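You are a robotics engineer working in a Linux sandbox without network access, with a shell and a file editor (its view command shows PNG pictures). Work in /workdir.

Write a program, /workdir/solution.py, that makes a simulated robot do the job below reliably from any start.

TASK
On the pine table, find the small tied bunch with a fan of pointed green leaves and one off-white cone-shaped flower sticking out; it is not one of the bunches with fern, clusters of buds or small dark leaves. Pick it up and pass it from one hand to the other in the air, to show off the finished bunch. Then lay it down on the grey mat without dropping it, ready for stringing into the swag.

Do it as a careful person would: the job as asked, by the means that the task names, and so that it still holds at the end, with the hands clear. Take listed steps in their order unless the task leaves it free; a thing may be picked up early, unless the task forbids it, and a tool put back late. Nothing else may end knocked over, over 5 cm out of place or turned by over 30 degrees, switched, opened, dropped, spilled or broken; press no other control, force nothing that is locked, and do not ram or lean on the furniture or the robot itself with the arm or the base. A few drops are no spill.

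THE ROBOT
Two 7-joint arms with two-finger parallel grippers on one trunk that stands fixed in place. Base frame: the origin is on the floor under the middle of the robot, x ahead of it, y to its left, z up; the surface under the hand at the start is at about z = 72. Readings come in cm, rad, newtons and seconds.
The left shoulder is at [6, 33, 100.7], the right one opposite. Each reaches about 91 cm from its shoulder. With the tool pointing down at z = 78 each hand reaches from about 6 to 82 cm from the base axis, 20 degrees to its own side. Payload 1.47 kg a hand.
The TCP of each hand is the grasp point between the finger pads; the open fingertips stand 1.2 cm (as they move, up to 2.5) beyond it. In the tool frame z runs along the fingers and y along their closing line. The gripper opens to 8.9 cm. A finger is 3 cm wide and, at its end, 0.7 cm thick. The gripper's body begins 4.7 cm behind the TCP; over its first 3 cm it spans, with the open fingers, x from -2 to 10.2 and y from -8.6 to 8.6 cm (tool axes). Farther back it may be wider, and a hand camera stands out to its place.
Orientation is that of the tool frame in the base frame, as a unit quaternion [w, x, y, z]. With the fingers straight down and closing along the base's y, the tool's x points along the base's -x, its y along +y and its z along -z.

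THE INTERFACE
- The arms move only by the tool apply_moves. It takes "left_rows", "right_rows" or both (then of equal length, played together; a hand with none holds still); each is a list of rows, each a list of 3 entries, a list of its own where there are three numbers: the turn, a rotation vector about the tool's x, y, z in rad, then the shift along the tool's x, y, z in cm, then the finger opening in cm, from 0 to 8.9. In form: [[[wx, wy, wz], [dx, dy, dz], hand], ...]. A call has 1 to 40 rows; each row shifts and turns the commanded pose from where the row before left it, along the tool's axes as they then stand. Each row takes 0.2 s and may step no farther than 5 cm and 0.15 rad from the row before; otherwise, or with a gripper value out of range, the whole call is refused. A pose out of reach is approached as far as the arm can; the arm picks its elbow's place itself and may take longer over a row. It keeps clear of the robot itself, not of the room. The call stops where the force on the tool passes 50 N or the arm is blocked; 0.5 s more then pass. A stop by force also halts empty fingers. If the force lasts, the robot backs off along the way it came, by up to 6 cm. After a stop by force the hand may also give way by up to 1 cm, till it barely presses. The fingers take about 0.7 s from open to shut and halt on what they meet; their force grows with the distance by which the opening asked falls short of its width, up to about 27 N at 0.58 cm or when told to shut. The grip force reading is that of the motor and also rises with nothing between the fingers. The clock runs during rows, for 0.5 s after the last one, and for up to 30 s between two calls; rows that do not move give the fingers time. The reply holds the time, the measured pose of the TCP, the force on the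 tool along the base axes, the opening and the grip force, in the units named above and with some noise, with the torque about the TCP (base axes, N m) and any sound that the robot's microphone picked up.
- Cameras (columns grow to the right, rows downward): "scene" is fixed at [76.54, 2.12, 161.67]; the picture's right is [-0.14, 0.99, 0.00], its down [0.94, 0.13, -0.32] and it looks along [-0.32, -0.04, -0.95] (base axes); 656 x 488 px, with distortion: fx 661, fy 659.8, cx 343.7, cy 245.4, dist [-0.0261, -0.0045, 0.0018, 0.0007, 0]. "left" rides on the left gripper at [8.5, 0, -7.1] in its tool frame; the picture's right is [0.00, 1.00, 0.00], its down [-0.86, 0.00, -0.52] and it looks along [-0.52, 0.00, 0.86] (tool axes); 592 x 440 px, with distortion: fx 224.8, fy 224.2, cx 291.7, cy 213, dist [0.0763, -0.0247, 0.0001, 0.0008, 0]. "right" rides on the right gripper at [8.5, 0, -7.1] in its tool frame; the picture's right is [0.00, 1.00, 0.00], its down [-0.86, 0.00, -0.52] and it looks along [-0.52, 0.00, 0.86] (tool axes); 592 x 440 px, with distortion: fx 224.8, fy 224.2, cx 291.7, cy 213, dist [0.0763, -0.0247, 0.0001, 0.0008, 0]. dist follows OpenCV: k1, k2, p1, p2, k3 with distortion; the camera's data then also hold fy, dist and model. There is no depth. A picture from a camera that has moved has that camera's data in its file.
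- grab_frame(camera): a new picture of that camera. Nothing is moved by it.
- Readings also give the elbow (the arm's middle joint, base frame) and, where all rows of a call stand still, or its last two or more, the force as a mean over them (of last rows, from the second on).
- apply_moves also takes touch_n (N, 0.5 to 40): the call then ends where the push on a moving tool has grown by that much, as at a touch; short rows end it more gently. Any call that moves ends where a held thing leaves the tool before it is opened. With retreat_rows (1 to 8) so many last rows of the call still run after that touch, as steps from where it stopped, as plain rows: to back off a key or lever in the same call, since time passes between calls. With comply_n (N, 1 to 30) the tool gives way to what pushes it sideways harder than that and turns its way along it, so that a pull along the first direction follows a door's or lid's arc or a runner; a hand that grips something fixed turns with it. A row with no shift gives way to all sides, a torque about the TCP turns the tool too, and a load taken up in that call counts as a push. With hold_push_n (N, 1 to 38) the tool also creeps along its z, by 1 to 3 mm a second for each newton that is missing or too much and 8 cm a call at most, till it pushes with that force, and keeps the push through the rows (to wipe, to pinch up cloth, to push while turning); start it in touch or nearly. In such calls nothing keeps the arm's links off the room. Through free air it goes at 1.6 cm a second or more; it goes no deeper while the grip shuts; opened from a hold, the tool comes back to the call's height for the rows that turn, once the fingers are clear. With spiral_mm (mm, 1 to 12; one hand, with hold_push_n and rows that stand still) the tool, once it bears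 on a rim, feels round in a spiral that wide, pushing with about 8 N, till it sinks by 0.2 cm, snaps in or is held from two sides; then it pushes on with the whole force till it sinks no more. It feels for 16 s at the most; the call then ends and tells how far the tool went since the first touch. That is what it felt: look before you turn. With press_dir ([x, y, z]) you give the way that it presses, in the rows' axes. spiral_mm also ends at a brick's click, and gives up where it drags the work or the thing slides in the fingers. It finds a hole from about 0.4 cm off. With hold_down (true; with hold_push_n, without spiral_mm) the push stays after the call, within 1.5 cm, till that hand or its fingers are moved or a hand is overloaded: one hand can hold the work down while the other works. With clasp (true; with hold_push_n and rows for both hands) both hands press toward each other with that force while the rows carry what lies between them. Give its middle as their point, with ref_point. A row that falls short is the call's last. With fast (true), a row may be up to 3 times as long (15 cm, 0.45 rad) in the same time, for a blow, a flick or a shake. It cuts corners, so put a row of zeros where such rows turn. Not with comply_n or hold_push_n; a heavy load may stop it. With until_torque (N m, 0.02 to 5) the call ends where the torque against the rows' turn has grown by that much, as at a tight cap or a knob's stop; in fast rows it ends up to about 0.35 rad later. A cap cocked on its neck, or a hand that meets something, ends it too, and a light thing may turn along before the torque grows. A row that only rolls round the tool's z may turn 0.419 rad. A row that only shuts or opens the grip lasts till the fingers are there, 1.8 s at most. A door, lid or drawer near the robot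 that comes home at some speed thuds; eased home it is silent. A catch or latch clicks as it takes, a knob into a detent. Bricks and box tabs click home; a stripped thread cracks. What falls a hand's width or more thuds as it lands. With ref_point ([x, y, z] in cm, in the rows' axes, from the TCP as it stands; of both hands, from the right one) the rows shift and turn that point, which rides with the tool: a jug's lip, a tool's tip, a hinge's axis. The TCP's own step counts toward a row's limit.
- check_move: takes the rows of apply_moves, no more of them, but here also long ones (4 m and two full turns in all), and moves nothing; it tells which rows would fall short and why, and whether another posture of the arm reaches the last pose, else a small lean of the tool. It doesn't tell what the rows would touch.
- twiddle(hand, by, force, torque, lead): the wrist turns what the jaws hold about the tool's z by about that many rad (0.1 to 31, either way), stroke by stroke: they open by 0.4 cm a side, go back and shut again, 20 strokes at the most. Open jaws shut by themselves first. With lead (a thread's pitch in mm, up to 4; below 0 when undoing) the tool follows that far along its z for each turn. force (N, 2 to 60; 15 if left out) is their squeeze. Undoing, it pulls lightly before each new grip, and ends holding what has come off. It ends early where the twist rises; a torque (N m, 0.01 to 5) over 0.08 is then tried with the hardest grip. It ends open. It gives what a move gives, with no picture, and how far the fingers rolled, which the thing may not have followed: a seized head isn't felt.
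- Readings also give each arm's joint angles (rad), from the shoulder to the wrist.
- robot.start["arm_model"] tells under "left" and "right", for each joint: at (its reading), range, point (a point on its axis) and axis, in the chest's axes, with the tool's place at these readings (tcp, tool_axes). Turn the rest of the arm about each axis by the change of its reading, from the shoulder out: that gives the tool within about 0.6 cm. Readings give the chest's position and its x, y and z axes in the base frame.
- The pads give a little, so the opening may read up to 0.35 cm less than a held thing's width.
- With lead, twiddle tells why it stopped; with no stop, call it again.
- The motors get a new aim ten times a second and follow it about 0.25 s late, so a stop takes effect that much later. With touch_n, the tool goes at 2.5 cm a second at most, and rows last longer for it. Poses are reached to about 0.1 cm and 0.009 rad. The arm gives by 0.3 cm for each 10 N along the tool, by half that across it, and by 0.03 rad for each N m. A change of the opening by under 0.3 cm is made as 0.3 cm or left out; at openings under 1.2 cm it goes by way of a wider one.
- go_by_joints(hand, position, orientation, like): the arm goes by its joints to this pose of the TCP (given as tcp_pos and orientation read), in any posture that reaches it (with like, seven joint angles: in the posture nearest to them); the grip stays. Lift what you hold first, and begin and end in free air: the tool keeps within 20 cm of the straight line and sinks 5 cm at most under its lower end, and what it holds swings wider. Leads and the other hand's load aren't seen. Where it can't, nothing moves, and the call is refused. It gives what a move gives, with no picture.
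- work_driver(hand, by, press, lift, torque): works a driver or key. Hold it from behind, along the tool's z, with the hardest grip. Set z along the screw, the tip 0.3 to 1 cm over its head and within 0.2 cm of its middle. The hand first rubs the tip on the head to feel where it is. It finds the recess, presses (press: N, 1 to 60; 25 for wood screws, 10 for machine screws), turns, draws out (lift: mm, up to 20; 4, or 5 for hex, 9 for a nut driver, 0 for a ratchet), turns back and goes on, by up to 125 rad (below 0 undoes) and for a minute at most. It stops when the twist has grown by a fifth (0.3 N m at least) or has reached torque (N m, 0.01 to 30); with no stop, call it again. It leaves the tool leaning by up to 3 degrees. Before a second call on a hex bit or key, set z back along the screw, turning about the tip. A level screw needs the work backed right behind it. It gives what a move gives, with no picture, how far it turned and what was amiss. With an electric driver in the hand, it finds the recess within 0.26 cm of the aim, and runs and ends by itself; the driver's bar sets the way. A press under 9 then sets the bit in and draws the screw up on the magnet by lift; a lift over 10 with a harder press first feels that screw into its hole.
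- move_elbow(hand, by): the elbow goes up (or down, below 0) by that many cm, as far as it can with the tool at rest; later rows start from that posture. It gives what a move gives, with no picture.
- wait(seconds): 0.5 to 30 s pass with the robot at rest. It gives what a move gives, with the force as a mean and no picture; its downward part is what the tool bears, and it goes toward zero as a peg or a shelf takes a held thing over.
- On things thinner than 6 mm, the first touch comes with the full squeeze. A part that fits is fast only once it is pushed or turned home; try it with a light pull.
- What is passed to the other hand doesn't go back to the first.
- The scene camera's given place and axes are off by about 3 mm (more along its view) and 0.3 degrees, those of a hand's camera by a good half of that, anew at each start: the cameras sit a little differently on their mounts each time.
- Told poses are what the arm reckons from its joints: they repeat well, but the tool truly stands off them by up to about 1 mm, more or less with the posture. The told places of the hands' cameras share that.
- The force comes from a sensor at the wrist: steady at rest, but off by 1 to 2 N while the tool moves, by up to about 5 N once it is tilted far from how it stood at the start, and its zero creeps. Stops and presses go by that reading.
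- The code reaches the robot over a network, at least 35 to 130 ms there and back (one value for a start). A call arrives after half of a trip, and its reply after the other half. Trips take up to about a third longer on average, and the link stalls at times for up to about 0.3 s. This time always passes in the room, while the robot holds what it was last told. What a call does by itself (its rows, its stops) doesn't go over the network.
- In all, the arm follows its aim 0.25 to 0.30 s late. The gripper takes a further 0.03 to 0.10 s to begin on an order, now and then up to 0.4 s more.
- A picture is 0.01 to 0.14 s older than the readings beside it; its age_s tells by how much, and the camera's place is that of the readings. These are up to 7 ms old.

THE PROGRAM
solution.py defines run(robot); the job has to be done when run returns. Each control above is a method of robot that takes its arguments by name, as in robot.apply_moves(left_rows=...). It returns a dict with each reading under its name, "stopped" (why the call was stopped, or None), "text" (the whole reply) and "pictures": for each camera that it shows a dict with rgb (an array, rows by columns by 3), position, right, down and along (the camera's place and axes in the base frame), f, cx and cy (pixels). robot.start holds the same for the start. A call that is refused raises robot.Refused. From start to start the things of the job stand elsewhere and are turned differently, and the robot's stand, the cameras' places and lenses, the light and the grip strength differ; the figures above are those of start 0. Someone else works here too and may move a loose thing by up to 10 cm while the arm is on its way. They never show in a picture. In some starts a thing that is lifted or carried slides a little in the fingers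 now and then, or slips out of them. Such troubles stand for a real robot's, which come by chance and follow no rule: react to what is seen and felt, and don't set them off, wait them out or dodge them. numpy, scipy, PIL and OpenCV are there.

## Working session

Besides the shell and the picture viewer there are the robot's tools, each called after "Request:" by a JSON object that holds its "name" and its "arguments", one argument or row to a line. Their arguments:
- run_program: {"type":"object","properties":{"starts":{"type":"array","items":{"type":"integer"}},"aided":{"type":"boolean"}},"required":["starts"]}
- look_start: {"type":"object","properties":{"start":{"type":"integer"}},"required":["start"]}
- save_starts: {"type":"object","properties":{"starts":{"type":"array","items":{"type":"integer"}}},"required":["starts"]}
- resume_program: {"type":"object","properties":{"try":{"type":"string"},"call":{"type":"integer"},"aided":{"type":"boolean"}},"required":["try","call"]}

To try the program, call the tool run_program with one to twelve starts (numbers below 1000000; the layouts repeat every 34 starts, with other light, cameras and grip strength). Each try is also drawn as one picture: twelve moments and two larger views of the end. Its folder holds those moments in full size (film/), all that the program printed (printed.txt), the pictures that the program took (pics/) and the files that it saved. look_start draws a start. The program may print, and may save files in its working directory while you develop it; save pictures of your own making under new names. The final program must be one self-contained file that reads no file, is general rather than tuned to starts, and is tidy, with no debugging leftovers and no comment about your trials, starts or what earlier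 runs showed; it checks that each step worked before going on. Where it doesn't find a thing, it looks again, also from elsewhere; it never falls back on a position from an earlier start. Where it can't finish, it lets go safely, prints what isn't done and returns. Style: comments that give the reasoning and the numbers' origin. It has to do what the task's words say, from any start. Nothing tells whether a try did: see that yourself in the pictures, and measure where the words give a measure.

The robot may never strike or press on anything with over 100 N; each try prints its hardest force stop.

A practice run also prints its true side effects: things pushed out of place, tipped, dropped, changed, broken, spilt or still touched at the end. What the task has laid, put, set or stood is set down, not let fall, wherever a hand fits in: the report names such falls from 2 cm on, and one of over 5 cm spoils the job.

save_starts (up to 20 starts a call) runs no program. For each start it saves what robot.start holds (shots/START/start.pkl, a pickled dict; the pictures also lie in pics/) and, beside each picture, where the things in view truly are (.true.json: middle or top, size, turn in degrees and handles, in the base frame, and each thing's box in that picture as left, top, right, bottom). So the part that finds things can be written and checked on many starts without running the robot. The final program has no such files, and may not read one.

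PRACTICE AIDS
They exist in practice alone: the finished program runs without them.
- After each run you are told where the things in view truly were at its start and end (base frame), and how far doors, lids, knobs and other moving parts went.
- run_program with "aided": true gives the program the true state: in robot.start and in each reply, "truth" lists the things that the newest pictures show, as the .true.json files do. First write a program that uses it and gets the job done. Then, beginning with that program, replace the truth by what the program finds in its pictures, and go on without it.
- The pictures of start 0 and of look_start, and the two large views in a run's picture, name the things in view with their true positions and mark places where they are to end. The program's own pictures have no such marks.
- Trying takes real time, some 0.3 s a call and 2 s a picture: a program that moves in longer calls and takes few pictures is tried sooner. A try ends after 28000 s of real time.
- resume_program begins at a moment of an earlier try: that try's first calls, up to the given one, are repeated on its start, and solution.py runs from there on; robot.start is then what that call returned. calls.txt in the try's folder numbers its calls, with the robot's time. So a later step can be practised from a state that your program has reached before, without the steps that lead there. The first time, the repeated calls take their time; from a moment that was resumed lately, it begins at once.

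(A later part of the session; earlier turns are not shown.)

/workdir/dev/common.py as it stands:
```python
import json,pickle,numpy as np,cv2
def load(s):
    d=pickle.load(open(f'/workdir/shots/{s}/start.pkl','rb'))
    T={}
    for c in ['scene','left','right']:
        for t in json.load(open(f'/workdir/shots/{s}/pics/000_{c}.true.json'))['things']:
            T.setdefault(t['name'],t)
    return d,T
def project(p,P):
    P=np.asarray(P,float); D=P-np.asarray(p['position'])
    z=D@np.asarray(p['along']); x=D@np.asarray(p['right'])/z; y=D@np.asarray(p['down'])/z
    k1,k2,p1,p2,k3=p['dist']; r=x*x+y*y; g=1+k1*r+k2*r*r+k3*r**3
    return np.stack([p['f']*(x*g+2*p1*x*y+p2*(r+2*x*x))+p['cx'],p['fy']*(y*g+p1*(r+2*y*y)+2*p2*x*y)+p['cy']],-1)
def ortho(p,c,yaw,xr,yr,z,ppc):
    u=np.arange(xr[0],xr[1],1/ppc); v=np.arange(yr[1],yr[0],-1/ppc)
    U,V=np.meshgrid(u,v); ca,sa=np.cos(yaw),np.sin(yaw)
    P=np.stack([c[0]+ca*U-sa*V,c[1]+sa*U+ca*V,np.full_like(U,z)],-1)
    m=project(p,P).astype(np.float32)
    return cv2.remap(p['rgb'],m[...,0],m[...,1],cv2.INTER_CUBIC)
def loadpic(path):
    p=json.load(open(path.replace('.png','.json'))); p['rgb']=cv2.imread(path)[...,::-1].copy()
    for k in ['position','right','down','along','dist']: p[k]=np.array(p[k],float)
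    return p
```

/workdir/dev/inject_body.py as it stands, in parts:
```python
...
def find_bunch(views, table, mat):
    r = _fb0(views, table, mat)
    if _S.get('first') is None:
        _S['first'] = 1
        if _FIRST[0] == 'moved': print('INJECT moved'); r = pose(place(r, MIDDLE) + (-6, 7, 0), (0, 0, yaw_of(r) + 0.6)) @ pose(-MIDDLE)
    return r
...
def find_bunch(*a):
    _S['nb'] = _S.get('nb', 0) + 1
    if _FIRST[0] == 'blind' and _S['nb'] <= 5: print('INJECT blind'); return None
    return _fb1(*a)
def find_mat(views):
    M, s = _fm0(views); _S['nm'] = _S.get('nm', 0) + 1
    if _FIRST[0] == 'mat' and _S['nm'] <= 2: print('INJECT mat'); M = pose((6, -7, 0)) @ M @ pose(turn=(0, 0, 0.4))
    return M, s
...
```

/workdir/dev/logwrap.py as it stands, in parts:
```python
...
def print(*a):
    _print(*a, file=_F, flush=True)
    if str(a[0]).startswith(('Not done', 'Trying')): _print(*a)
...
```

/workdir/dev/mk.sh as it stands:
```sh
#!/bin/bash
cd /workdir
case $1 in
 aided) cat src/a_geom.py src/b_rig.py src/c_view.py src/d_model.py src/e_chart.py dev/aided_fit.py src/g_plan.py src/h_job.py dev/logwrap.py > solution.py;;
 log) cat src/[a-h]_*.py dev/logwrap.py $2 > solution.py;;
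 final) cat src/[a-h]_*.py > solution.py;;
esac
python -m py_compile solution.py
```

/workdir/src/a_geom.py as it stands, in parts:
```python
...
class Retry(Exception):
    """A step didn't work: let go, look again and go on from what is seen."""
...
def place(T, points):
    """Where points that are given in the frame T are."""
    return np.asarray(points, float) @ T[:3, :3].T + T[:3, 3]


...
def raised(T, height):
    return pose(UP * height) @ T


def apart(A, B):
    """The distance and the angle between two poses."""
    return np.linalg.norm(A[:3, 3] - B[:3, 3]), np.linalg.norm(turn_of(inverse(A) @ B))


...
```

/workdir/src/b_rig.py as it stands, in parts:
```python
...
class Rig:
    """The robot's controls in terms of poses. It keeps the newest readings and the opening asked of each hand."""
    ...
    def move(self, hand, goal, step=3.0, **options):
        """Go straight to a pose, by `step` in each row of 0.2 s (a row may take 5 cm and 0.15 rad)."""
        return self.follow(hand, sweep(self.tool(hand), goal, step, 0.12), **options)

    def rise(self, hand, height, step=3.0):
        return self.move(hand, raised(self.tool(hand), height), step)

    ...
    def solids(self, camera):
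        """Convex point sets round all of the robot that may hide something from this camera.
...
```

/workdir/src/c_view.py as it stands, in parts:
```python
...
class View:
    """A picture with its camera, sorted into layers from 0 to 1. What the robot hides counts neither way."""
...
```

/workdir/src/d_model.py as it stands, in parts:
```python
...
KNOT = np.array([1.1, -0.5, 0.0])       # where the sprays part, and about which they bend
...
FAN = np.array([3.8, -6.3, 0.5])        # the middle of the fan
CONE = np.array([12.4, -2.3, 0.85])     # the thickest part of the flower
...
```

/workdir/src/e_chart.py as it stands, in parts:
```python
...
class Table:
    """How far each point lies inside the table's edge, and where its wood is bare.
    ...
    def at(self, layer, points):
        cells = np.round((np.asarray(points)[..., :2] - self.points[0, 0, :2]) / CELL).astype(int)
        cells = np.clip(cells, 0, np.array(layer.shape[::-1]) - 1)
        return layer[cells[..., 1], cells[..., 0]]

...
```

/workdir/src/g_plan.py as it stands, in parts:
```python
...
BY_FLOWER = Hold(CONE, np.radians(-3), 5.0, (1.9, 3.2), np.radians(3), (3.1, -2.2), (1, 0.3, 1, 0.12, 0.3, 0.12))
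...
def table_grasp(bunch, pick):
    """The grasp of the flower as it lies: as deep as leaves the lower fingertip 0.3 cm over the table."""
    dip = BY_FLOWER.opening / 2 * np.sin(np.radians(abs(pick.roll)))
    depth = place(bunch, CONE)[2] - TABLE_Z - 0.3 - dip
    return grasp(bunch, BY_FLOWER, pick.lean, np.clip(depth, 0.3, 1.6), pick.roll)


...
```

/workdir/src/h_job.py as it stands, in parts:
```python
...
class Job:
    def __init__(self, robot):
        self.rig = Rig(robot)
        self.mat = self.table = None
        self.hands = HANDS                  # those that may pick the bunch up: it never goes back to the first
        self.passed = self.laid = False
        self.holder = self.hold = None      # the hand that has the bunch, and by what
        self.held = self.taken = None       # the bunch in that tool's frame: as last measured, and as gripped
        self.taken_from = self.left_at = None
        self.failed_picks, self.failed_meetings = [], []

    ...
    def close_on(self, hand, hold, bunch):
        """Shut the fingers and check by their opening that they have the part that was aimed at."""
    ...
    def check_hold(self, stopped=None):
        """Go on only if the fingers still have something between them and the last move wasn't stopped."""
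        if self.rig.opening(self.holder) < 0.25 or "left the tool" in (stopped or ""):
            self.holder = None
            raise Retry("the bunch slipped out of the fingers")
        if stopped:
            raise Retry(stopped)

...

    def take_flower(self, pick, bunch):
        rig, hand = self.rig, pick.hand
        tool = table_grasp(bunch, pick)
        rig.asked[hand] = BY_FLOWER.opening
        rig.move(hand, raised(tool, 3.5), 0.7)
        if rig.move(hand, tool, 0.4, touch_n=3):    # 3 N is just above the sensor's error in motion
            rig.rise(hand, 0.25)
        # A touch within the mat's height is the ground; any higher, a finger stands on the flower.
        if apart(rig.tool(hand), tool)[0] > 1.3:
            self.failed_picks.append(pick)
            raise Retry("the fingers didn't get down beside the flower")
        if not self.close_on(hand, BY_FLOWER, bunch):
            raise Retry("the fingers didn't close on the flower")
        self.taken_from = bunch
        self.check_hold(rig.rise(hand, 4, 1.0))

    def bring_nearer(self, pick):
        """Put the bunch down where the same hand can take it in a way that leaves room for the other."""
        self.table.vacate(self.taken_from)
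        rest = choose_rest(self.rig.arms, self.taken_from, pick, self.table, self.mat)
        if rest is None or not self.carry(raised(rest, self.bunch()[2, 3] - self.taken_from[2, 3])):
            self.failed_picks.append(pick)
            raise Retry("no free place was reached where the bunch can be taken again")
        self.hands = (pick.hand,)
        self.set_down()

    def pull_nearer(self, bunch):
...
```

```bash
cd /workdir; cat > dev/t11.py <<'E'
import sys,time,os,glob; sys.path.insert(0,'dev')
os.environ['OMP_NUM_THREADS']='1'
for f in sorted(glob.glob('src/[a-g]_*.py')): exec(open(f).read())
from common import load
np.set_printoptions(precision=1,suppress=True,linewidth=200)
class R: pass
def one(s):
    d,T=load(s); r=R(); r.start=d; rig=Rig(r); vs=[View(d['pictures'][c],rig.solids(c)) for c in ['scene','left','right']]
    b=T.get('white hop bunch'); h=T.get('white hop spray of the white hop bunch')
    M,sc=find_mat(vs); line='L%2d %4d'%(s%34,s)
    if sc<0.6: return line+' NOMAT'
    tb=Table(vs,M); B=find_bunch(vs,tb,M)
    if B is None: return line+' NOBUNCH'
    line+=' inside cone %5.1f tie %5.1f fan %5.1f'%tuple(tb.at(tb.inside,place(B,P)) for P in (CONE,KNOT,FAN))
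    if b and h: line+=' tie %s yaw %d hop z %.1f axis %s'%(np.array(b['centre']),b['yaw'],h['centre'][2],h.get('axis'))
    return line
if __name__=='__main__':
    from multiprocessing import Pool
    cv2.setNumThreads(1)
    S=sorted((int(x) for x in os.listdir('shots') if int(x)<34 or int(x)%34 in (3,4,7,22)),key=lambda s:(s%34,s))
    for l in Pool(4).imap(one,S): print(l)
E
python dev/t11.py
```

```text
L 0    0 inside cone  10.5 tie  13.0 fan  17.5 tie [ 69.  -19.9  72.5] yaw 157 hop z 73.2 axis [0.56, 0.82, -0.02]
L 1    1 inside cone   9.1 tie   5.3 fan  11.6 tie [46.9 -3.3 72.5] yaw 123 hop z 73.2 axis [0.93, 0.37, -0.02]
L 2    2 inside cone  -0.5 tie   7.4 fan   8.8 tie [ 63.3 -22.3  72.5] yaw -174 hop z 73.1 axis [0.11, 0.99, -0.01]
L 3    3 inside cone  -6.3 tie   5.6 fan   2.5 tie [40.   6.8 72.5] yaw -128 hop z 73.0 axis [-0.64, 0.77, -0.02]
L 3  343 inside cone  -2.8 tie   8.1 fan   2.1 tie [40.   6.8 72.5] yaw -128 hop z 73.0 axis [-0.64, 0.77, -0.02]
L 3  683 inside cone  -5.4 tie   6.3 fan   3.5 tie [40.   6.8 72.5] yaw -128 hop z 73.0 axis [-0.64, 0.77, -0.02]
L 3 3403 inside cone  -5.6 tie   6.0 fan   2.8 tie [40.   6.8 72.5] yaw -128 hop z 73.0 axis [-0.64, 0.77, -0.02]
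L 4    4 inside cone  -5.7 tie   4.6 fan  -1.8 tie [ 70.6 -24.6  72.5] yaw -93 hop z 73.0 axis [-0.97, 0.26, -0.02]
L 4  344 inside cone  -4.6 tie   5.3 fan  -0.7
L 4  684 inside cone  -4.6 tie   5.3 fan  -1.1 tie [ 70.6 -24.6  72.5] yaw -93 hop z 73.0 axis [-0.97, 0.26, -0.02]
L 4 3404 inside cone  -5.7 tie   4.2 fan  -1.8
L 5    5 inside cone   9.8 tie  17.2 fan  13.0
L 6    6 inside cone  -0.5 tie   8.4 fan   2.1 tie [50.5 -6.4 72.5] yaw -83 hop z 73.1 axis [-1.0, 0.09, -0.02]
L 7    7 inside cone  -0.5 tie   3.0 fan   7.5 tie [ 24.5 -48.9  72.5] yaw 115 hop z 73.1 axis [0.97, 0.24, -0.01]
L 7  347 inside cone  -0.5 tie   3.0 fan   7.0
L 7  687 inside cone   0.5 tie   3.5 fan   8.0 tie [ 24.5 -48.9  72.5] yaw 115 hop z 73.1 axis [0.97, 0.24, -0.01]
L 7 3407 inside cone  -0.5 tie   3.5 fan   7.5 tie [ 24.5 -48.9  72.5] yaw 115 hop z 73.1 axis [0.97, 0.24, -0.01]
L 8    8 inside cone  24.2 tie  22.4 fan  23.1 tie [76.3 -9.4 72.5] yaw 50 hop z 73.2 axis [0.62, -0.78, -0.02]
L 9    9 inside cone  22.1 tie  12.3 fan  12.6 tie [ 61.  -14.9  72.5] yaw 24 hop z 73.2 axis [0.21, -0.98, -0.02]
L10   10 inside cone  24.9 tie  13.7 fan  16.1
L11   11 inside cone  18.5 tie   9.0 fan   9.0 tie [ 29.7 -47.1  72.5] yaw -28 hop z 73.2 axis [-0.63, -0.77, -0.02]
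L12   12 inside cone  14.0 tie   7.4 fan   5.0 tie [40.4  6.1 72.5] yaw 3 hop z 73.2 axis [-0.15, -0.99, -0.01]
L13   13 inside cone   8.1 tie  11.2 fan  15.1 tie [ 71.2 -18.9  72.5] yaw 160 hop z 73.2 axis [0.53, 0.85, -0.02]
L14   14 inside cone  12.3 tie   8.8 fan  14.7
L15   15 inside cone  18.2 tie   7.0 fan  11.6 tie [ 66.8 -20.8  72.5] yaw 66 hop z 73.2 axis [0.81, -0.59, -0.02]
L16   16 inside cone  13.5 tie  14.5 fan   9.0 tie [ 36.4 -17.8  72.5] yaw -85 hop z 73.2 axis [-0.99, 0.11, -0.02]
L17   17 inside cone  -4.9 tie   6.7 fan   2.1 tie [57.3 -9.3 72.5] yaw -119 hop z 73.0 axis [-0.76, 0.65, -0.02]
L18   18 inside cone  20.8 tie  18.2 fan  23.8
L19   19 inside cone  -4.9 tie   7.0 fan   3.2 tie [55.5 -7.4 72.5] yaw -124 hop z 73.0 axis [-0.7, 0.72, -0.02]
L20   20 inside cone   7.7 tie   7.3 fan   2.1 tie [ 70.6 -23.8  72.5] yaw -35 hop z 73.2 axis [-0.72, -0.69, -0.02]
L21   21 inside cone  -0.5 tie   4.7 fan  -2.1 tie [ 72.3 -32.7  72.5] yaw -44 hop z 73.2 axis [-0.82, -0.57, -0.02]
L22   22 inside cone  -5.3 tie   2.8 fan   3.9 tie [ 61.2 -27.2  72.6] yaw -175 hop z 72.6 axis [0.11, 0.99, 0.02]
L22  362 inside cone  -5.6 tie   2.1 fan   3.9 tie [ 61.2 -27.2  72.6] yaw -175 hop z 72.6 axis [0.11, 0.99, 0.02]
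L22  702 inside cone  -6.0 tie   1.8 fan   3.5 tie [ 61.2 -27.2  72.6] yaw -175 hop z 72.6 axis [0.11, 0.99, 0.02]
L22 3422 inside cone  -4.6 tie   3.2 fan   4.6
L23   23 inside cone  10.2 tie  21.0 fan  15.3
L24   24 inside cone  27.5 tie  16.5 fan  21.5 tie [ 36.6 -55.9  72.5] yaw 26 hop z 73.2 axis [0.25, -0.97, -0.02]
L25   25 inside cone  19.3 tie   7.7 fan  10.9 tie [ 57.4 -17.1  72.5] yaw 49 hop z 73.2 axis [0.61, -0.79, -0.02]
L26   26 inside cone  22.8 tie  11.6 fan  15.1 tie [ 61.7 -11.   72.5] yaw 55 hop z 73.2 axis [0.69, -0.72, -0.02]
L27   27 inside cone  16.4 tie  13.3 fan   9.5 tie [ 69.9 -21.3  72.5] yaw -19 hop z 73.2 axis [-0.5, -0.86, -0.02]
L28   28 inside cone   9.1 tie  20.0 fan  15.1 tie [ 86.6 -18.   72.5] yaw -108 hop z 73.2 axis [-0.87, 0.49, -0.02]
L29   29 inside cone   5.5 tie  16.5 fan  12.5 tie [ 39.2 -56.3  72.5] yaw -161 hop z 73.2 axis [-0.13, 0.99, -0.02]
L30   30 inside cone  16.8 tie  13.7 fan   9.8 tie [ 65.6 -17.1  72.5] yaw -17 hop z 73.2 axis [-0.48, -0.88, -0.02]
L31   31 inside cone  14.0 tie   4.9 fan  10.9 tie [ 65.1 -21.9  72.5] yaw 88 hop z 73.2 axis [0.97, -0.24, -0.02]
```

```bash
cd /workdir; python - <<'E'
p='src/h_job.py'; s=open(p).read()
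old=s[s.index("    def take_flower(self, pick, bunch):"):s.index("    def bring_nearer(self, pick):")]
new='''    def take_flower(self, pick, bunch):
        """Close the fingers on the flower and lift it a little.

        Beyond the table's edge nothing bears the flower: the bunch may tip by a few degrees, too little for the
        camera to tell, and 12 cm out that is up to a cm. There, and after a miss, the fingers go so much deeper.
        """
        rig, hand = self.rig, pick.hand
        tool = table_grasp(bunch, pick)
        deeper = sum([self.table.at(self.table.inside, place(bunch, CONE)) < 0, self.missed])
        rig.asked[hand] = BY_FLOWER.opening
        rig.move(hand, raised(tool, 3.5), 0.7)
        if rig.move(hand, raised(tool, -deeper), 0.4, touch_n=3):   # 3 N is just above the sensor's error in motion
            rig.rise(hand, 0.25)
        # A touch within the mat's height is the ground; any higher, a finger stands on the flower.
        if apart(rig.tool(hand), tool)[0] > 1.3 + deeper or rig.tool(hand)[2, 3] > tool[2, 3] + 1.3:
            self.failed_picks.append(pick)
            raise Retry("the fingers didn't get down beside the flower")
        if not self.close_on(hand, BY_FLOWER, bunch):
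            if self.missed:
                self.failed_picks.append(pick)
            self.missed = True
            raise Retry("the fingers didn't close on the flower")
        self.taken_from, self.missed = bunch, False
        self.check_hold(rig.rise(hand, 4, 1.0))

'''
new=new.replace("if apart(rig.tool(hand), tool)[0] > 1.3 + deeper or rig.tool(hand)[2, 3] > tool[2, 3] + 1.3:","if rig.tool(hand)[2, 3] > tool[2, 3] + 1.3:")
s=s.replace(old,new)
s=s.replace("        self.passed = self.laid = False\n","        self.missed = self.passed = self.laid = False\n")
open(p,'w').write(s)
E
dev/mk.sh log; awk 'length>120' src/*.py
```

```text
(no output)
```

Request:
{"name": "run_program", "arguments": {
  "starts": [22,362,3,4,7,17,21,2],
  "aided": true
}}

```text
start 22: the program ran to its end; ended at 77 s after 52 calls; force stops 0; side effects: none; picture: runs/025_start22/film.png
truly, at the start (base frame, cm): white hop bunch middle [61.2, -27.2, 72.6], turned -175.0 degrees; silicone glue mat middle [54.5, 19.1, 72.6], turned 135.0 degrees; white hop spray of the white hop bunch middle [52.2, -26.1, 72.6], turned to -2.4 degrees (shut 0.0, open 30.0); willow leaf spray of the white hop bunch middle [57.2, -22.8, 73.0], turned to -0.3 degrees (shut 0.0, open 30.0); main spray of the white hop bunch middle [58.0, -22.6, 72.6], turned to 2.0 degrees (shut 0.0, open 30.0); dark eucalyptus bunch middle [66.8, 25.0, 73.4], turned 135.0 degrees; dark eucalyptus spray of the dark eucalyptus bunch middle [70.1, 28.1, 73.6], turned to -2.0 degrees (shut 0.0, open 30.0); short piece of twine middle [51.2, -7.3, 72.1]; main spray of the dark eucalyptus bunch middle [72.3, 30.5, 72.9], turned to -0.0 degrees (shut 0.0, open 30.0); short fern sprig middle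 [67.2, -3.5, 72.2], turned 135.0 degrees; bead fern bunch middle [78.2, 16.3, 72.6], turned 135.0 degrees; white bud spray of the bead fern bunch middle [81.5, 21.0, 73.9], turned to -4.5 degrees (shut 0.0, open 30.0); bead fern spray of the bead fern bunch middle [83.9, 19.4, 73.1], turned to -3.1 degrees (shut 0.0, open 30.0); main spray of the bead fern bunch middle [86.0, 20.5, 72.6], turned to 1.1 degrees (shut 0.0, open 30.0); twine offcut middle [78.1, -6.7, 72.1]; wire nippers middle [84.0, -29.1, 72.5], turned 108.0 degrees
truly, at the end (base frame, cm): white hop bunch middle [54.5, 23.1, 73.4], turned -83.0 degrees; silicone glue mat middle [54.7, 19.0, 72.6], turned 135.0 degrees; main spray of the white hop bunch middle [50.0, 19.7, 73.0], turned to 0.4 degrees (shut 0.0, open 30.0); willow leaf spray of the white hop bunch middle [50.2, 18.9, 73.6], turned to -0.1 degrees (shut 0.0, open 30.0); white hop spray of the white hop bunch middle [53.6, 14.0, 73.7], turned to -0.9 degrees (shut 0.0, open 30.0); dark eucalyptus spray of the dark eucalyptus bunch middle [70.2, 28.0, 73.6], turned to -2.0 degrees (shut 0.0, open 30.0); dark eucalyptus bunch middle [66.9, 24.8, 73.4], turned 136.0 degrees; main spray of the dark eucalyptus bunch middle [72.3, 30.5, 72.9], turned to -0.0 degrees (shut 0.0, open 30.0)
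truly, parts that move: white hop spray of the white hop bunch turns from 0 (shut) to 30 (open) degrees: -2.4 at the start, -2.5 to 2.1 on the way, -0.9 at the end; willow leaf spray of the white hop bunch turns from 0 (shut) to 30 (open) degrees: -0.3 at the start, -2.3 to -0.1 on the way, -0.1 at the end; main spray of the white hop bunch turns from 0 (shut) to 30 (open) degrees: 2 at the start, -1.3 to 2 on the way, 0.4 at the end; dark eucalyptus spray of the dark eucalyptus bunch turns from 0 (shut) to 30 (open) degrees: -2 at the start, -2 to -2 on the way, -2 at the end; main spray of the dark eucalyptus bunch turns from 0 (shut) to 30 (open) degrees: -0 at the start, -0.1 to -0 on the way, -0 at the end; white bud spray of the bead fern bunch turns from 0 (shut) to 30 (open) degrees: -4.5 at the start, -4.5 to -4.5 on the way, -4.5 at the end; bead fern spray of the bead fern bunch turns from 0 (shut) to 30 (open) degrees: -3.1 at the start, -3.1 to -3.1 on the way, -3.1 at the end; main spray of the bead fern bunch turns from 0 (shut) to 30 (open) degrees: 1.1 at the start, 1.1 to 1.1 on the way, 1.1 at the end

start 362: the program ran to its end; ended at 94 s after 61 calls; force stops 0; side effects: none; picture: runs/025_start362/film.png
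truly, at the start (base frame, cm): white hop bunch middle [61.2, -27.2, 72.6], turned -175.0 degrees; silicone glue mat middle [54.5, 19.1, 72.6], turned 135.0 degrees; dark eucalyptus bunch middle [66.8, 25.0, 73.4], turned 135.0 degrees; dark eucalyptus spray of the dark eucalyptus bunch middle [70.1, 28.1, 73.6], turned to -2.0 degrees (shut 0.0, open 30.0); white hop spray of the white hop bunch middle [52.2, -26.1, 72.6], turned to -2.4 degrees (shut 0.0, open 30.0); willow leaf spray of the white hop bunch middle [57.2, -22.8, 73.0], turned to -0.3 degrees (shut 0.0, open 30.0); main spray of the dark eucalyptus bunch middle [72.3, 30.5, 72.9], turned to -0.0 degrees (shut 0.0, open 30.0); main spray of the white hop bunch middle [58.0, -22.6, 72.6], turned to 2.0 degrees (shut 0.0, open 30.0); white bud spray of the bead fern bunch middle [81.5, 21.0, 73.9], turned to -4.5 degrees (shut 0.0, open 30.0); bead fern bunch middle [78.2, 16.3, 72.6], turned 135.0 degrees; short piece of twine middle [51.2, -7.3, 72.1]; bead fern spray of the bead fern bunch middle [83.9, 19.4, 73.1], turned to -3.1 degrees (shut 0.0, open 30.0); main spray of the bead fern bunch middle [86.0, 20.5, 72.6], turned to 1.1 degrees (shut 0.0, open 30.0); short fern sprig middle [67.2, -3.5, 72.2], turned 135.0 degrees; twine offcut middle [78.1, -6.7, 72.1]; wire nippers middle [84.0, -29.1, 72.5], turned 108.0 degrees
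truly, at the end (base frame, cm): white hop bunch middle [54.9, 23.0, 73.4], turned -84.0 degrees; silicone glue mat middle [54.6, 19.0, 72.6], turned 135.0 degrees; main spray of the white hop bunch middle [50.4, 19.7, 73.0], turned to 0.5 degrees (shut 0.0, open 30.0); willow leaf spray of the white hop bunch middle [50.5, 19.0, 73.6], turned to -0.0 degrees (shut 0.0, open 30.0); white hop spray of the white hop bunch middle [53.8, 14.0, 73.7], turned to -0.9 degrees (shut 0.0, open 30.0); dark eucalyptus spray of the dark eucalyptus bunch middle [70.2, 28.0, 73.6], turned to -2.0 degrees (shut 0.0, open 30.0); dark eucalyptus bunch middle [66.9, 24.9, 73.4], turned 136.0 degrees; main spray of the dark eucalyptus bunch middle [72.3, 30.5, 72.9], turned to -0.0 degrees (shut 0.0, open 30.0)
truly, parts that move: dark eucalyptus spray of the dark eucalyptus bunch turns from 0 (shut) to 30 (open) degrees: -2 at the start, -2 to -2 on the way, -2 at the end; white hop spray of the white hop bunch turns from 0 (shut) to 30 (open) degrees: -2.4 at the start, -2.6 to 4 on the way, -0.9 at the end; willow leaf spray of the white hop bunch turns from 0 (shut) to 30 (open) degrees: -0.3 at the start, -2.3 to -0 on the way, -0 at the end; main spray of the dark eucalyptus bunch turns from 0 (shut) to 30 (open) degrees: -0 at the start, -0.1 to -0 on the way, -0 at the end; main spray of the white hop bunch turns from 0 (shut) to 30 (open) degrees: 2 at the start, -1.3 to 2 on the way, 0.5 at the end; white bud spray of the bead fern bunch turns from 0 (shut) to 30 (open) degrees: -4.5 at the start, -4.5 to -4.5 on the way, -4.5 at the end; bead fern spray of the bead fern bunch turns from 0 (shut) to 30 (open) degrees: -3.1 at the start, -3.1 to -3.1 on the way, -3.1 at the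 end; main spray of the bead fern bunch turns from 0 (shut) to 30 (open) degrees: 1.1 at the start, 1.1 to 1.1 on the way, 1.1 at the end

start 3: the program ran to its end; ended at 77 s after 51 calls; force stops 0; side effects: none; picture: runs/025_start3/film.png
truly, at the start (base frame, cm): white hop bunch middle [40.0, 6.8, 72.5], turned -128.0 degrees; silicone glue mat middle [54.5, 26.2, 72.6], turned 135.0 degrees; short piece of twine middle [51.2, -0.2, 72.1]; short fern sprig middle [67.2, 3.5, 72.2], turned 135.0 degrees; twine offcut middle [78.1, 0.4, 72.1]; wire nippers middle [84.0, -22.1, 72.5], turned 108.0 degrees; dark eucalyptus bunch middle [66.8, 32.0, 73.4], turned 135.0 degrees; dark eucalyptus spray of the dark eucalyptus bunch middle [70.1, 35.2, 73.6], turned to -2.0 degrees (shut 0.0, open 30.0); nippers handle middle [86.9, -22.0, 72.6], turned to -0.0 degrees (shut 0.0, open 10.0); main spray of the dark eucalyptus bunch middle [72.3, 37.6, 72.9], turned to -0.0 degrees (shut 0.0, open 30.0); white hop spray of the white hop bunch middle [33.0, 1.0, 73.0], turned to -1.6 degrees (shut 0.0, open 30.0); willow leaf spray of the white hop bunch middle [34.1, 7.0, 73.0], turned to 0.2 degrees (shut 0.0, open 30.0); main spray of the white hop bunch middle [34.5, 7.6, 72.4], turned to 0.9 degrees (shut 0.0, open 30.0); snowberry bunch middle [93.8, -2.3, 73.0], turned 135.0 degrees; second white bud spray of the snowberry bunch middle [97.0, 0.0, 74.3], turned to -3.8 degrees (shut 0.0, open 30.0); white bud spray of the snowberry bunch middle [97.5, -2.6, 73.9], turned to 0.5 degrees (shut 0.0, open 30.0)
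truly, at the end (base frame, cm): white hop bunch middle [54.5, 21.4, 73.1], turned 96.0 degrees; silicone glue mat middle [54.5, 26.2, 72.6], turned 135.0 degrees
truly, parts that move: dark eucalyptus spray of the dark eucalyptus bunch turns from 0 (shut) to 30 (open) degrees: -2 at the start, -2 to -2 on the way, -2 at the end; nippers handle turns from 0 (shut) to 10 (open) degrees: -0 at the start, -0 to -0 on the way, -0 at the end; main spray of the dark eucalyptus bunch turns from 0 (shut) to 30 (open) degrees: -0 at the start, -0 to -0 on the way, -0 at the end; white hop spray of the white hop bunch turns from 0 (shut) to 30 (open) degrees: -1.6 at the start, -2.6 to 3.1 on the way, -1 at the end; willow leaf spray of the white hop bunch turns from 0 (shut) to 30 (open) degrees: 0.2 at the start, -2.3 to 0.2 on the way, 0 at the end; main spray of the white hop bunch turns from 0 (shut) to 30 (open) degrees: 0.9 at the start, -1.3 to 0.9 on the way, 0.4 at the end; second white bud spray of the snowberry bunch turns from 0 (shut) to 30 (open) degrees: -3.8 at the start, -3.8 to -3.8 on the way, -3.8 at the end; white bud spray of the snowberry bunch turns from 0 (shut) to 30 (open) degrees: 0.5 at the start, 0.5 to 0.5 on the way, 0.5 at the end

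start 4: the program ran to its end; ended at 76 s after 52 calls; force stops 0; side effects: none; picture: runs/025_start4/film.png
truly, at the start (base frame, cm): white hop bunch middle [70.6, -24.6, 72.5], turned -93.0 degrees; silicone glue mat middle [58.0, 22.6, 72.6], turned 135.0 degrees; short piece of twine middle [54.7, -3.7, 72.1]; dark eucalyptus bunch middle [70.3, 28.5, 73.4], turned 135.0 degrees; willow leaf spray of the white hop bunch middle [65.6, -27.9, 72.9], turned to -0.6 degrees (shut 0.0, open 30.0); dark eucalyptus spray of the dark eucalyptus bunch middle [73.7, 31.6, 73.6], turned to -2.0 degrees (shut 0.0, open 30.0); main spray of the white hop bunch middle [65.6, -27.1, 72.5], turned to 1.4 degrees (shut 0.0, open 30.0); short fern sprig middle [70.7, 0.0, 72.2], turned 135.0 degrees; white hop spray of the white hop bunch middle [68.1, -33.3, 73.0], turned to -1.0 degrees (shut 0.0, open 30.0); main spray of the dark eucalyptus bunch middle [75.8, 34.0, 72.9], turned to -0.0 degrees (shut 0.0, open 30.0); bead fern bunch middle [81.7, 19.8, 72.6], turned 135.0 degrees; white bud spray of the bead fern bunch middle [85.0, 24.6, 73.9], turned to -4.5 degrees (shut 0.0, open 30.0); bead fern spray of the bead fern bunch middle [87.4, 23.0, 73.1], turned to -3.1 degrees (shut 0.0, open 30.0); twine offcut middle [81.6, -3.1, 72.1]; main spray of the bead fern bunch middle [89.5, 24.1, 72.6], turned to 1.1 degrees (shut 0.0, open 30.0)
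truly, at the end (base frame, cm): white hop bunch middle [58.3, 26.6, 73.4], turned -83.0 degrees; silicone glue mat middle [58.1, 22.6, 72.6], turned 135.0 degrees; willow leaf spray of the white hop bunch middle [54.0, 22.4, 73.6], turned to 0.0 degrees (shut 0.0, open 30.0); main spray of the white hop bunch middle [53.9, 23.2, 73.0], turned to 0.4 degrees (shut 0.0, open 30.0); white hop spray of the white hop bunch middle [57.5, 17.5, 73.7], turned to -1.0 degrees (shut 0.0, open 30.0); dark eucalyptus bunch middle [70.4, 28.4, 73.4], turned 135.0 degrees; dark eucalyptus spray of the dark eucalyptus bunch middle [73.7, 31.6, 73.6], turned to -2.0 degrees (shut 0.0, open 30.0)
truly, parts that move: willow leaf spray of the white hop bunch turns from 0 (shut) to 30 (open) degrees: -0.6 at the start, -2.3 to 0 on the way, 0 at the end; dark eucalyptus spray of the dark eucalyptus bunch turns from 0 (shut) to 30 (open) degrees: -2 at the start, -2 to -2 on the way, -2 at the end; main spray of the white hop bunch turns from 0 (shut) to 30 (open) degrees: 1.4 at the start, -1.3 to 1.4 on the way, 0.4 at the end; white hop spray of the white hop bunch turns from 0 (shut) to 30 (open) degrees: -1 at the start, -2.5 to 2 on the way, -1 at the end; main spray of the dark eucalyptus bunch turns from 0 (shut) to 30 (open) degrees: -0 at the start, -0.1 to -0 on the way, -0 at the end; white bud spray of the bead fern bunch turns from 0 (shut) to 30 (open) degrees: -4.5 at the start, -4.5 to -4.5 on the way, -4.5 at the end; bead fern spray of the bead fern bunch turns from 0 (shut) to 30 (open) degrees: -3.1 at the start, -3.1 to -3.1 on the way, -3.1 at the end; main spray of the bead fern bunch turns from 0 (shut) to 30 (open) degrees: 1.1 at the start, 1.1 to 1.1 on the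 way, 1.1 at the end

start 7: the program ran to its end; ended at 114 s after 79 calls; force stops 0; side effects: none; picture: runs/025_start7/film.png
truly, at the start (base frame, cm): white hop bunch middle [24.5, -48.9, 72.5], turned 115.0 degrees; silicone glue mat middle [52.1, -20.0, 72.6], turned 90.0 degrees; dark eucalyptus bunch middle [64.9, -24.6, 73.4], turned 90.0 degrees; dark eucalyptus spray of the dark eucalyptus bunch middle [69.5, -24.7, 73.6], turned to -2.0 degrees (shut 0.0, open 30.0); green florist wire middle [23.8, -98.0, 72.1]; wire nippers middle [38.8, -75.0, 72.5], turned 63.0 degrees; main spray of the dark eucalyptus bunch middle [72.7, -24.5, 72.9], turned to -0.0 degrees (shut 0.0, open 30.0); twine tie middle [29.1, -98.4, 72.1]; nippers handle middle [40.9, -77.0, 72.6], turned to -0.0 degrees (shut 0.0, open 10.0); short piece of twine middle [31.1, -36.3, 72.1]; willow leaf spray of the white hop bunch middle [27.3, -43.6, 73.0], turned to 0.0 degrees (shut 0.0, open 30.0); main spray of the white hop bunch middle [27.7, -44.3, 72.4], turned to 0.7 degrees (shut 0.0, open 30.0); white hop spray of the white hop bunch middle [22.4, -40.1, 73.1], turned to -1.3 degrees (shut 0.0, open 30.0)
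truly, at the end (base frame, cm): white hop bunch middle [50.5, -15.6, 73.2], turned -40.0 degrees; silicone glue mat middle [52.1, -20.0, 72.6], turned 90.0 degrees; wire nippers middle [38.8, -75.0, 72.5], turned 63.0 degrees; nippers handle middle [40.9, -77.0, 72.6], turned to -0.0 degrees (shut 0.0, open 10.0); twine offcut middle [50.5, -54.9, 72.1]; short fern sprig middle [45.0, -45.0, 72.2], turned 90.0 degrees; short piece of twine middle [31.1, -36.3, 72.1]; snowberry bunch middle [59.8, -67.9, 73.0], turned 90.0 degrees; white bud spray of the snowberry bunch middle [62.2, -70.8, 73.9], turned to 0.5 degrees (shut 0.0, open 30.0); second white bud spray of the snowberry bunch middle [63.6, -68.6, 74.3], turned to -3.8 degrees (shut 0.0, open 30.0); leaf rosette bunch middle [50.2, -81.0, 73.1], turned 90.0 degrees
truly, parts that move: dark eucalyptus spray of the dark eucalyptus bunch turns from 0 (shut) to 30 (open) degrees: -2 at the start, -2 to -2 on the way, -2 at the end; main spray of the dark eucalyptus bunch turns from 0 (shut) to 30 (open) degrees: -0 at the start, -0 to -0 on the way, -0 at the end; nippers handle turns from 0 (shut) to 10 (open) degrees: -0 at the start, -0 to -0 on the way, -0 at the end; willow leaf spray of the white hop bunch turns from 0 (shut) to 30 (open) degrees: 0 at the start, -2.3 to 0.2 on the way, -0.1 at the end; main spray of the white hop bunch turns from 0 (shut) to 30 (open) degrees: 0.7 at the start, -1.3 to 0.7 on the way, 0.4 at the end; white hop spray of the white hop bunch turns from 0 (shut) to 30 (open) degrees: -1.3 at the start, -2.6 to 2 on the way, -1 at the end; white bud spray of the bead fern bunch turns from 0 (shut) to 30 (open) degrees: -4.5 at the start, -4.5 to -4.5 on the way, -4.5 at the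 end; bead fern spray of the bead fern bunch turns from 0 (shut) to 30 (open) degrees: -3.1 at the start, -3.1 to -3.1 on the way, -3.1 at the end

start 17: the program ran to its end; ended at 71 s after 51 calls; force stops 0; side effects: none; picture: runs/025_start17/film.png
truly, at the start (base frame, cm): white hop bunch middle [57.3, -9.3, 72.5], turned -119.0 degrees; silicone glue mat middle [68.6, 12.0, 72.6], turned 135.0 degrees; white hop spray of the white hop bunch middle [51.3, -16.1, 73.0], turned to -1.3 degrees (shut 0.0, open 30.0); willow leaf spray of the white hop bunch middle [51.4, -10.1, 72.9], turned to -0.3 degrees (shut 0.0, open 30.0); main spray of the white hop bunch middle [51.8, -9.4, 72.4], turned to 1.3 degrees (shut 0.0, open 30.0); short piece of twine middle [65.4, -14.3, 72.1]; short fern sprig middle [81.3, -10.6, 72.2], turned 135.0 degrees
truly, at the end (base frame, cm): white hop bunch middle [69.0, 15.9, 73.4], turned -80.0 degrees; silicone glue mat middle [68.7, 12.0, 72.6], turned 135.0 degrees; main spray of the white hop bunch middle [64.7, 12.3, 73.0], turned to 0.4 degrees (shut 0.0, open 30.0); willow leaf spray of the white hop bunch middle [64.8, 11.6, 73.6], turned to 0.1 degrees (shut 0.0, open 30.0); short piece of twine middle [65.4, -14.3, 72.1]
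truly, parts that move: white hop spray of the white hop bunch turns from 0 (shut) to 30 (open) degrees: -1.3 at the start, -2.5 to 2 on the way, -1.1 at the end; willow leaf spray of the white hop bunch turns from 0 (shut) to 30 (open) degrees: -0.3 at the start, -2.3 to 0.1 on the way, 0.1 at the end; main spray of the white hop bunch turns from 0 (shut) to 30 (open) degrees: 1.3 at the start, -1.3 to 1.3 on the way, 0.4 at the end; dark eucalyptus spray of the dark eucalyptus bunch turns from 0 (shut) to 30 (open) degrees: -2 at the start, -2 to -2 on the way, -2 at the end; main spray of the dark eucalyptus bunch turns from 0 (shut) to 30 (open) degrees: -0 at the start, -0.1 to -0 on the way, -0 at the end; white bud spray of the bead fern bunch turns from 0 (shut) to 30 (open) degrees: -4.5 at the start, -4.5 to -4.5 on the way, -4.5 at the end; bead fern spray of the bead fern bunch turns from 0 (shut) to 30 (open) degrees: -3.1 at the start, -3.1 to -3.1 on the way, -3.1 at the end; main spray of the bead fern bunch turns from 0 (shut) to 30 (open) degrees: 1.1 at the start, 1.1 to 1.1 on the way, 1.1 at the end

start 21: the program ran to its end; ended at 103 s after 79 calls; force stops 0; side effects: none; picture: runs/025_start21/film.png
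truly, at the start (base frame, cm): white hop bunch middle [72.3, -32.7, 72.5], turned -44.0 degrees; silicone glue mat middle [54.5, 19.1, 72.6], turned 135.0 degrees; main spray of the white hop bunch middle [71.0, -38.2, 72.4], turned to 0.8 degrees (shut 0.0, open 30.0); willow leaf spray of the white hop bunch middle [71.6, -38.7, 72.9], turned to -0.4 degrees (shut 0.0, open 30.0); short piece of twine middle [51.2, -7.3, 72.1]; short fern sprig middle [67.2, -3.5, 72.2], turned 135.0 degrees; white hop spray of the white hop bunch middle [77.4, -40.3, 73.2], turned to -0.7 degrees (shut 0.0, open 30.0); wire nippers middle [84.0, -29.1, 72.5], turned 108.0 degrees; twine offcut middle [78.1, -6.7, 72.1]; nippers handle middle [86.9, -29.1, 72.6], turned to -0.0 degrees (shut 0.0, open 10.0); dark eucalyptus bunch middle [66.8, 25.0, 73.4], turned 135.0 degrees; dark eucalyptus spray of the dark eucalyptus bunch middle [70.1, 28.1, 73.6], turned to -2.0 degrees (shut 0.0, open 30.0); main spray of the dark eucalyptus bunch middle [72.3, 30.5, 72.9], turned to -0.0 degrees (shut 0.0, open 30.0)
truly, at the end (base frame, cm): white hop bunch middle [54.5, 23.2, 73.4], turned -84.0 degrees; silicone glue mat middle [54.6, 19.0, 72.6], turned 135.0 degrees; main spray of the white hop bunch middle [50.1, 19.9, 73.0], turned to 0.4 degrees (shut 0.0, open 30.0); willow leaf spray of the white hop bunch middle [50.2, 19.2, 73.6], turned to 0.1 degrees (shut 0.0, open 30.0); white hop spray of the white hop bunch middle [53.5, 14.2, 73.7], turned to -1.1 degrees (shut 0.0, open 30.0); dark eucalyptus spray of the dark eucalyptus bunch middle [70.2, 28.0, 73.6], turned to -2.0 degrees (shut 0.0, open 30.0); dark eucalyptus bunch middle [66.9, 24.9, 73.4], turned 135.0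 degrees; main spray of the dark eucalyptus bunch middle [72.3, 30.5, 72.9], turned to -0.0 degrees (shut 0.0, open 30.0)
truly, parts that move: main spray of the white hop bunch turns from 0 (shut) to 30 (open) degrees: 0.8 at the start, -1.3 to 0.8 on the way, 0.4 at the end; willow leaf spray of the white hop bunch turns from 0 (shut) to 30 (open) degrees: -0.4 at the start, -2.3 to 0.1 on the way, 0.1 at the end; white hop spray of the white hop bunch turns from 0 (shut) to 30 (open) degrees: -0.7 at the start, -2.5 to 4.9 on the way, -1.1 at the end; nippers handle turns from 0 (shut) to 10 (open) degrees: -0 at the start, -0 to -0 on the way, -0 at the end; dark eucalyptus spray of the dark eucalyptus bunch turns from 0 (shut) to 30 (open) degrees: -2 at the start, -2 to -2 on the way, -2 at the end; main spray of the dark eucalyptus bunch turns from 0 (shut) to 30 (open) degrees: -0 at the start, -0.1 to -0 on the way, -0 at the end; leaf rosette of the leaf rosette bunch turns from 0 (shut) to 30 (open) degrees: -1 at the start, -1 to -1 on the way, -1 at the end; tip of the white heather sprig turns from 0 (shut) to 30 (open) degrees: -0.1 at the start, -0.1 to -0.1 on the way, -0.1 at the end

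start 2: the program ran to its end; ended at 78 s after 53 calls; force stops 0; side effects: none; picture: runs/025_start2/film.png
truly, at the start (base frame, cm): white hop bunch middle [63.3, -22.3, 72.5], turned -174.0 degrees; silicone glue mat middle [58.0, 15.6, 72.6], turned 135.0 degrees; white hop spray of the white hop bunch middle [54.3, -21.2, 73.1], turned to -1.4 degrees (shut 0.0, open 30.0); willow leaf spray of the white hop bunch middle [59.3, -17.9, 73.1], turned to 0.4 degrees (shut 0.0, open 30.0); main spray of the white hop bunch middle [60.0, -17.7, 72.5], turned to 0.6 degrees (shut 0.0, open 30.0); short piece of twine middle [54.7, -10.8, 72.1]; dark eucalyptus bunch middle [70.3, 21.4, 73.4], turned 135.0 degrees; dark eucalyptus spray of the dark eucalyptus bunch middle [73.7, 24.5, 73.6], turned to -2.0 degrees (shut 0.0, open 30.0); main spray of the dark eucalyptus bunch middle [75.8, 27.0, 72.9], turned to -0.0 degrees (shut 0.0, open 30.0); short fern sprig middle [70.7, -7.1, 72.2], turned 135.0 degrees; bead fern bunch middle [81.7, 12.7, 72.6], turned 135.0 degrees; white bud spray of the bead fern bunch middle [85.0, 17.5, 73.9], turned to -4.5 degrees (shut 0.0, open 30.0); bead fern spray of the bead fern bunch middle [87.4, 15.9, 73.1], turned to -3.1 degrees (shut 0.0, open 30.0); twine offcut middle [81.6, -10.2, 72.1]
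truly, at the end (base frame, cm): white hop bunch middle [58.3, 19.4, 73.4], turned -83.0 degrees; silicone glue mat middle [58.2, 15.5, 72.6], turned 135.0 degrees; main spray of the white hop bunch middle [53.9, 16.0, 73.0], turned to 0.4 degrees (shut 0.0, open 30.0); willow leaf spray of the white hop bunch middle [54.0, 15.3, 73.6], turned to 0.1 degrees (shut 0.0, open 30.0)
truly, parts that move: white hop spray of the white hop bunch turns from 0 (shut) to 30 (open) degrees: -1.4 at the start, -2.5 to 2 on the way, -1.1 at the end; willow leaf spray of the white hop bunch turns from 0 (shut) to 30 (open) degrees: 0.4 at the start, -2.3 to 0.4 on the way, 0.1 at the end; main spray of the white hop bunch turns from 0 (shut) to 30 (open) degrees: 0.6 at the start, -1.3 to 0.6 on the way, 0.4 at the end; dark eucalyptus spray of the dark eucalyptus bunch turns from 0 (shut) to 30 (open) degrees: -2 at the start, -2 to -2 on the way, -2 at the end; main spray of the dark eucalyptus bunch turns from 0 (shut) to 30 (open) degrees: -0 at the start, -0.1 to -0 on the way, -0 at the end; white bud spray of the bead fern bunch turns from 0 (shut) to 30 (open) degrees: -4.5 at the start, -4.5 to -4.5 on the way, -4.5 at the end; bead fern spray of the bead fern bunch turns from 0 (shut) to 30 (open) degrees: -3.1 at the start, -3.1 to -3.1 on the way, -3.1 at the end; nippers handle turns from 0 (shut) to 10 (open) degrees: -0 at the start, -0 to -0 on the way, -0 at the end
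```

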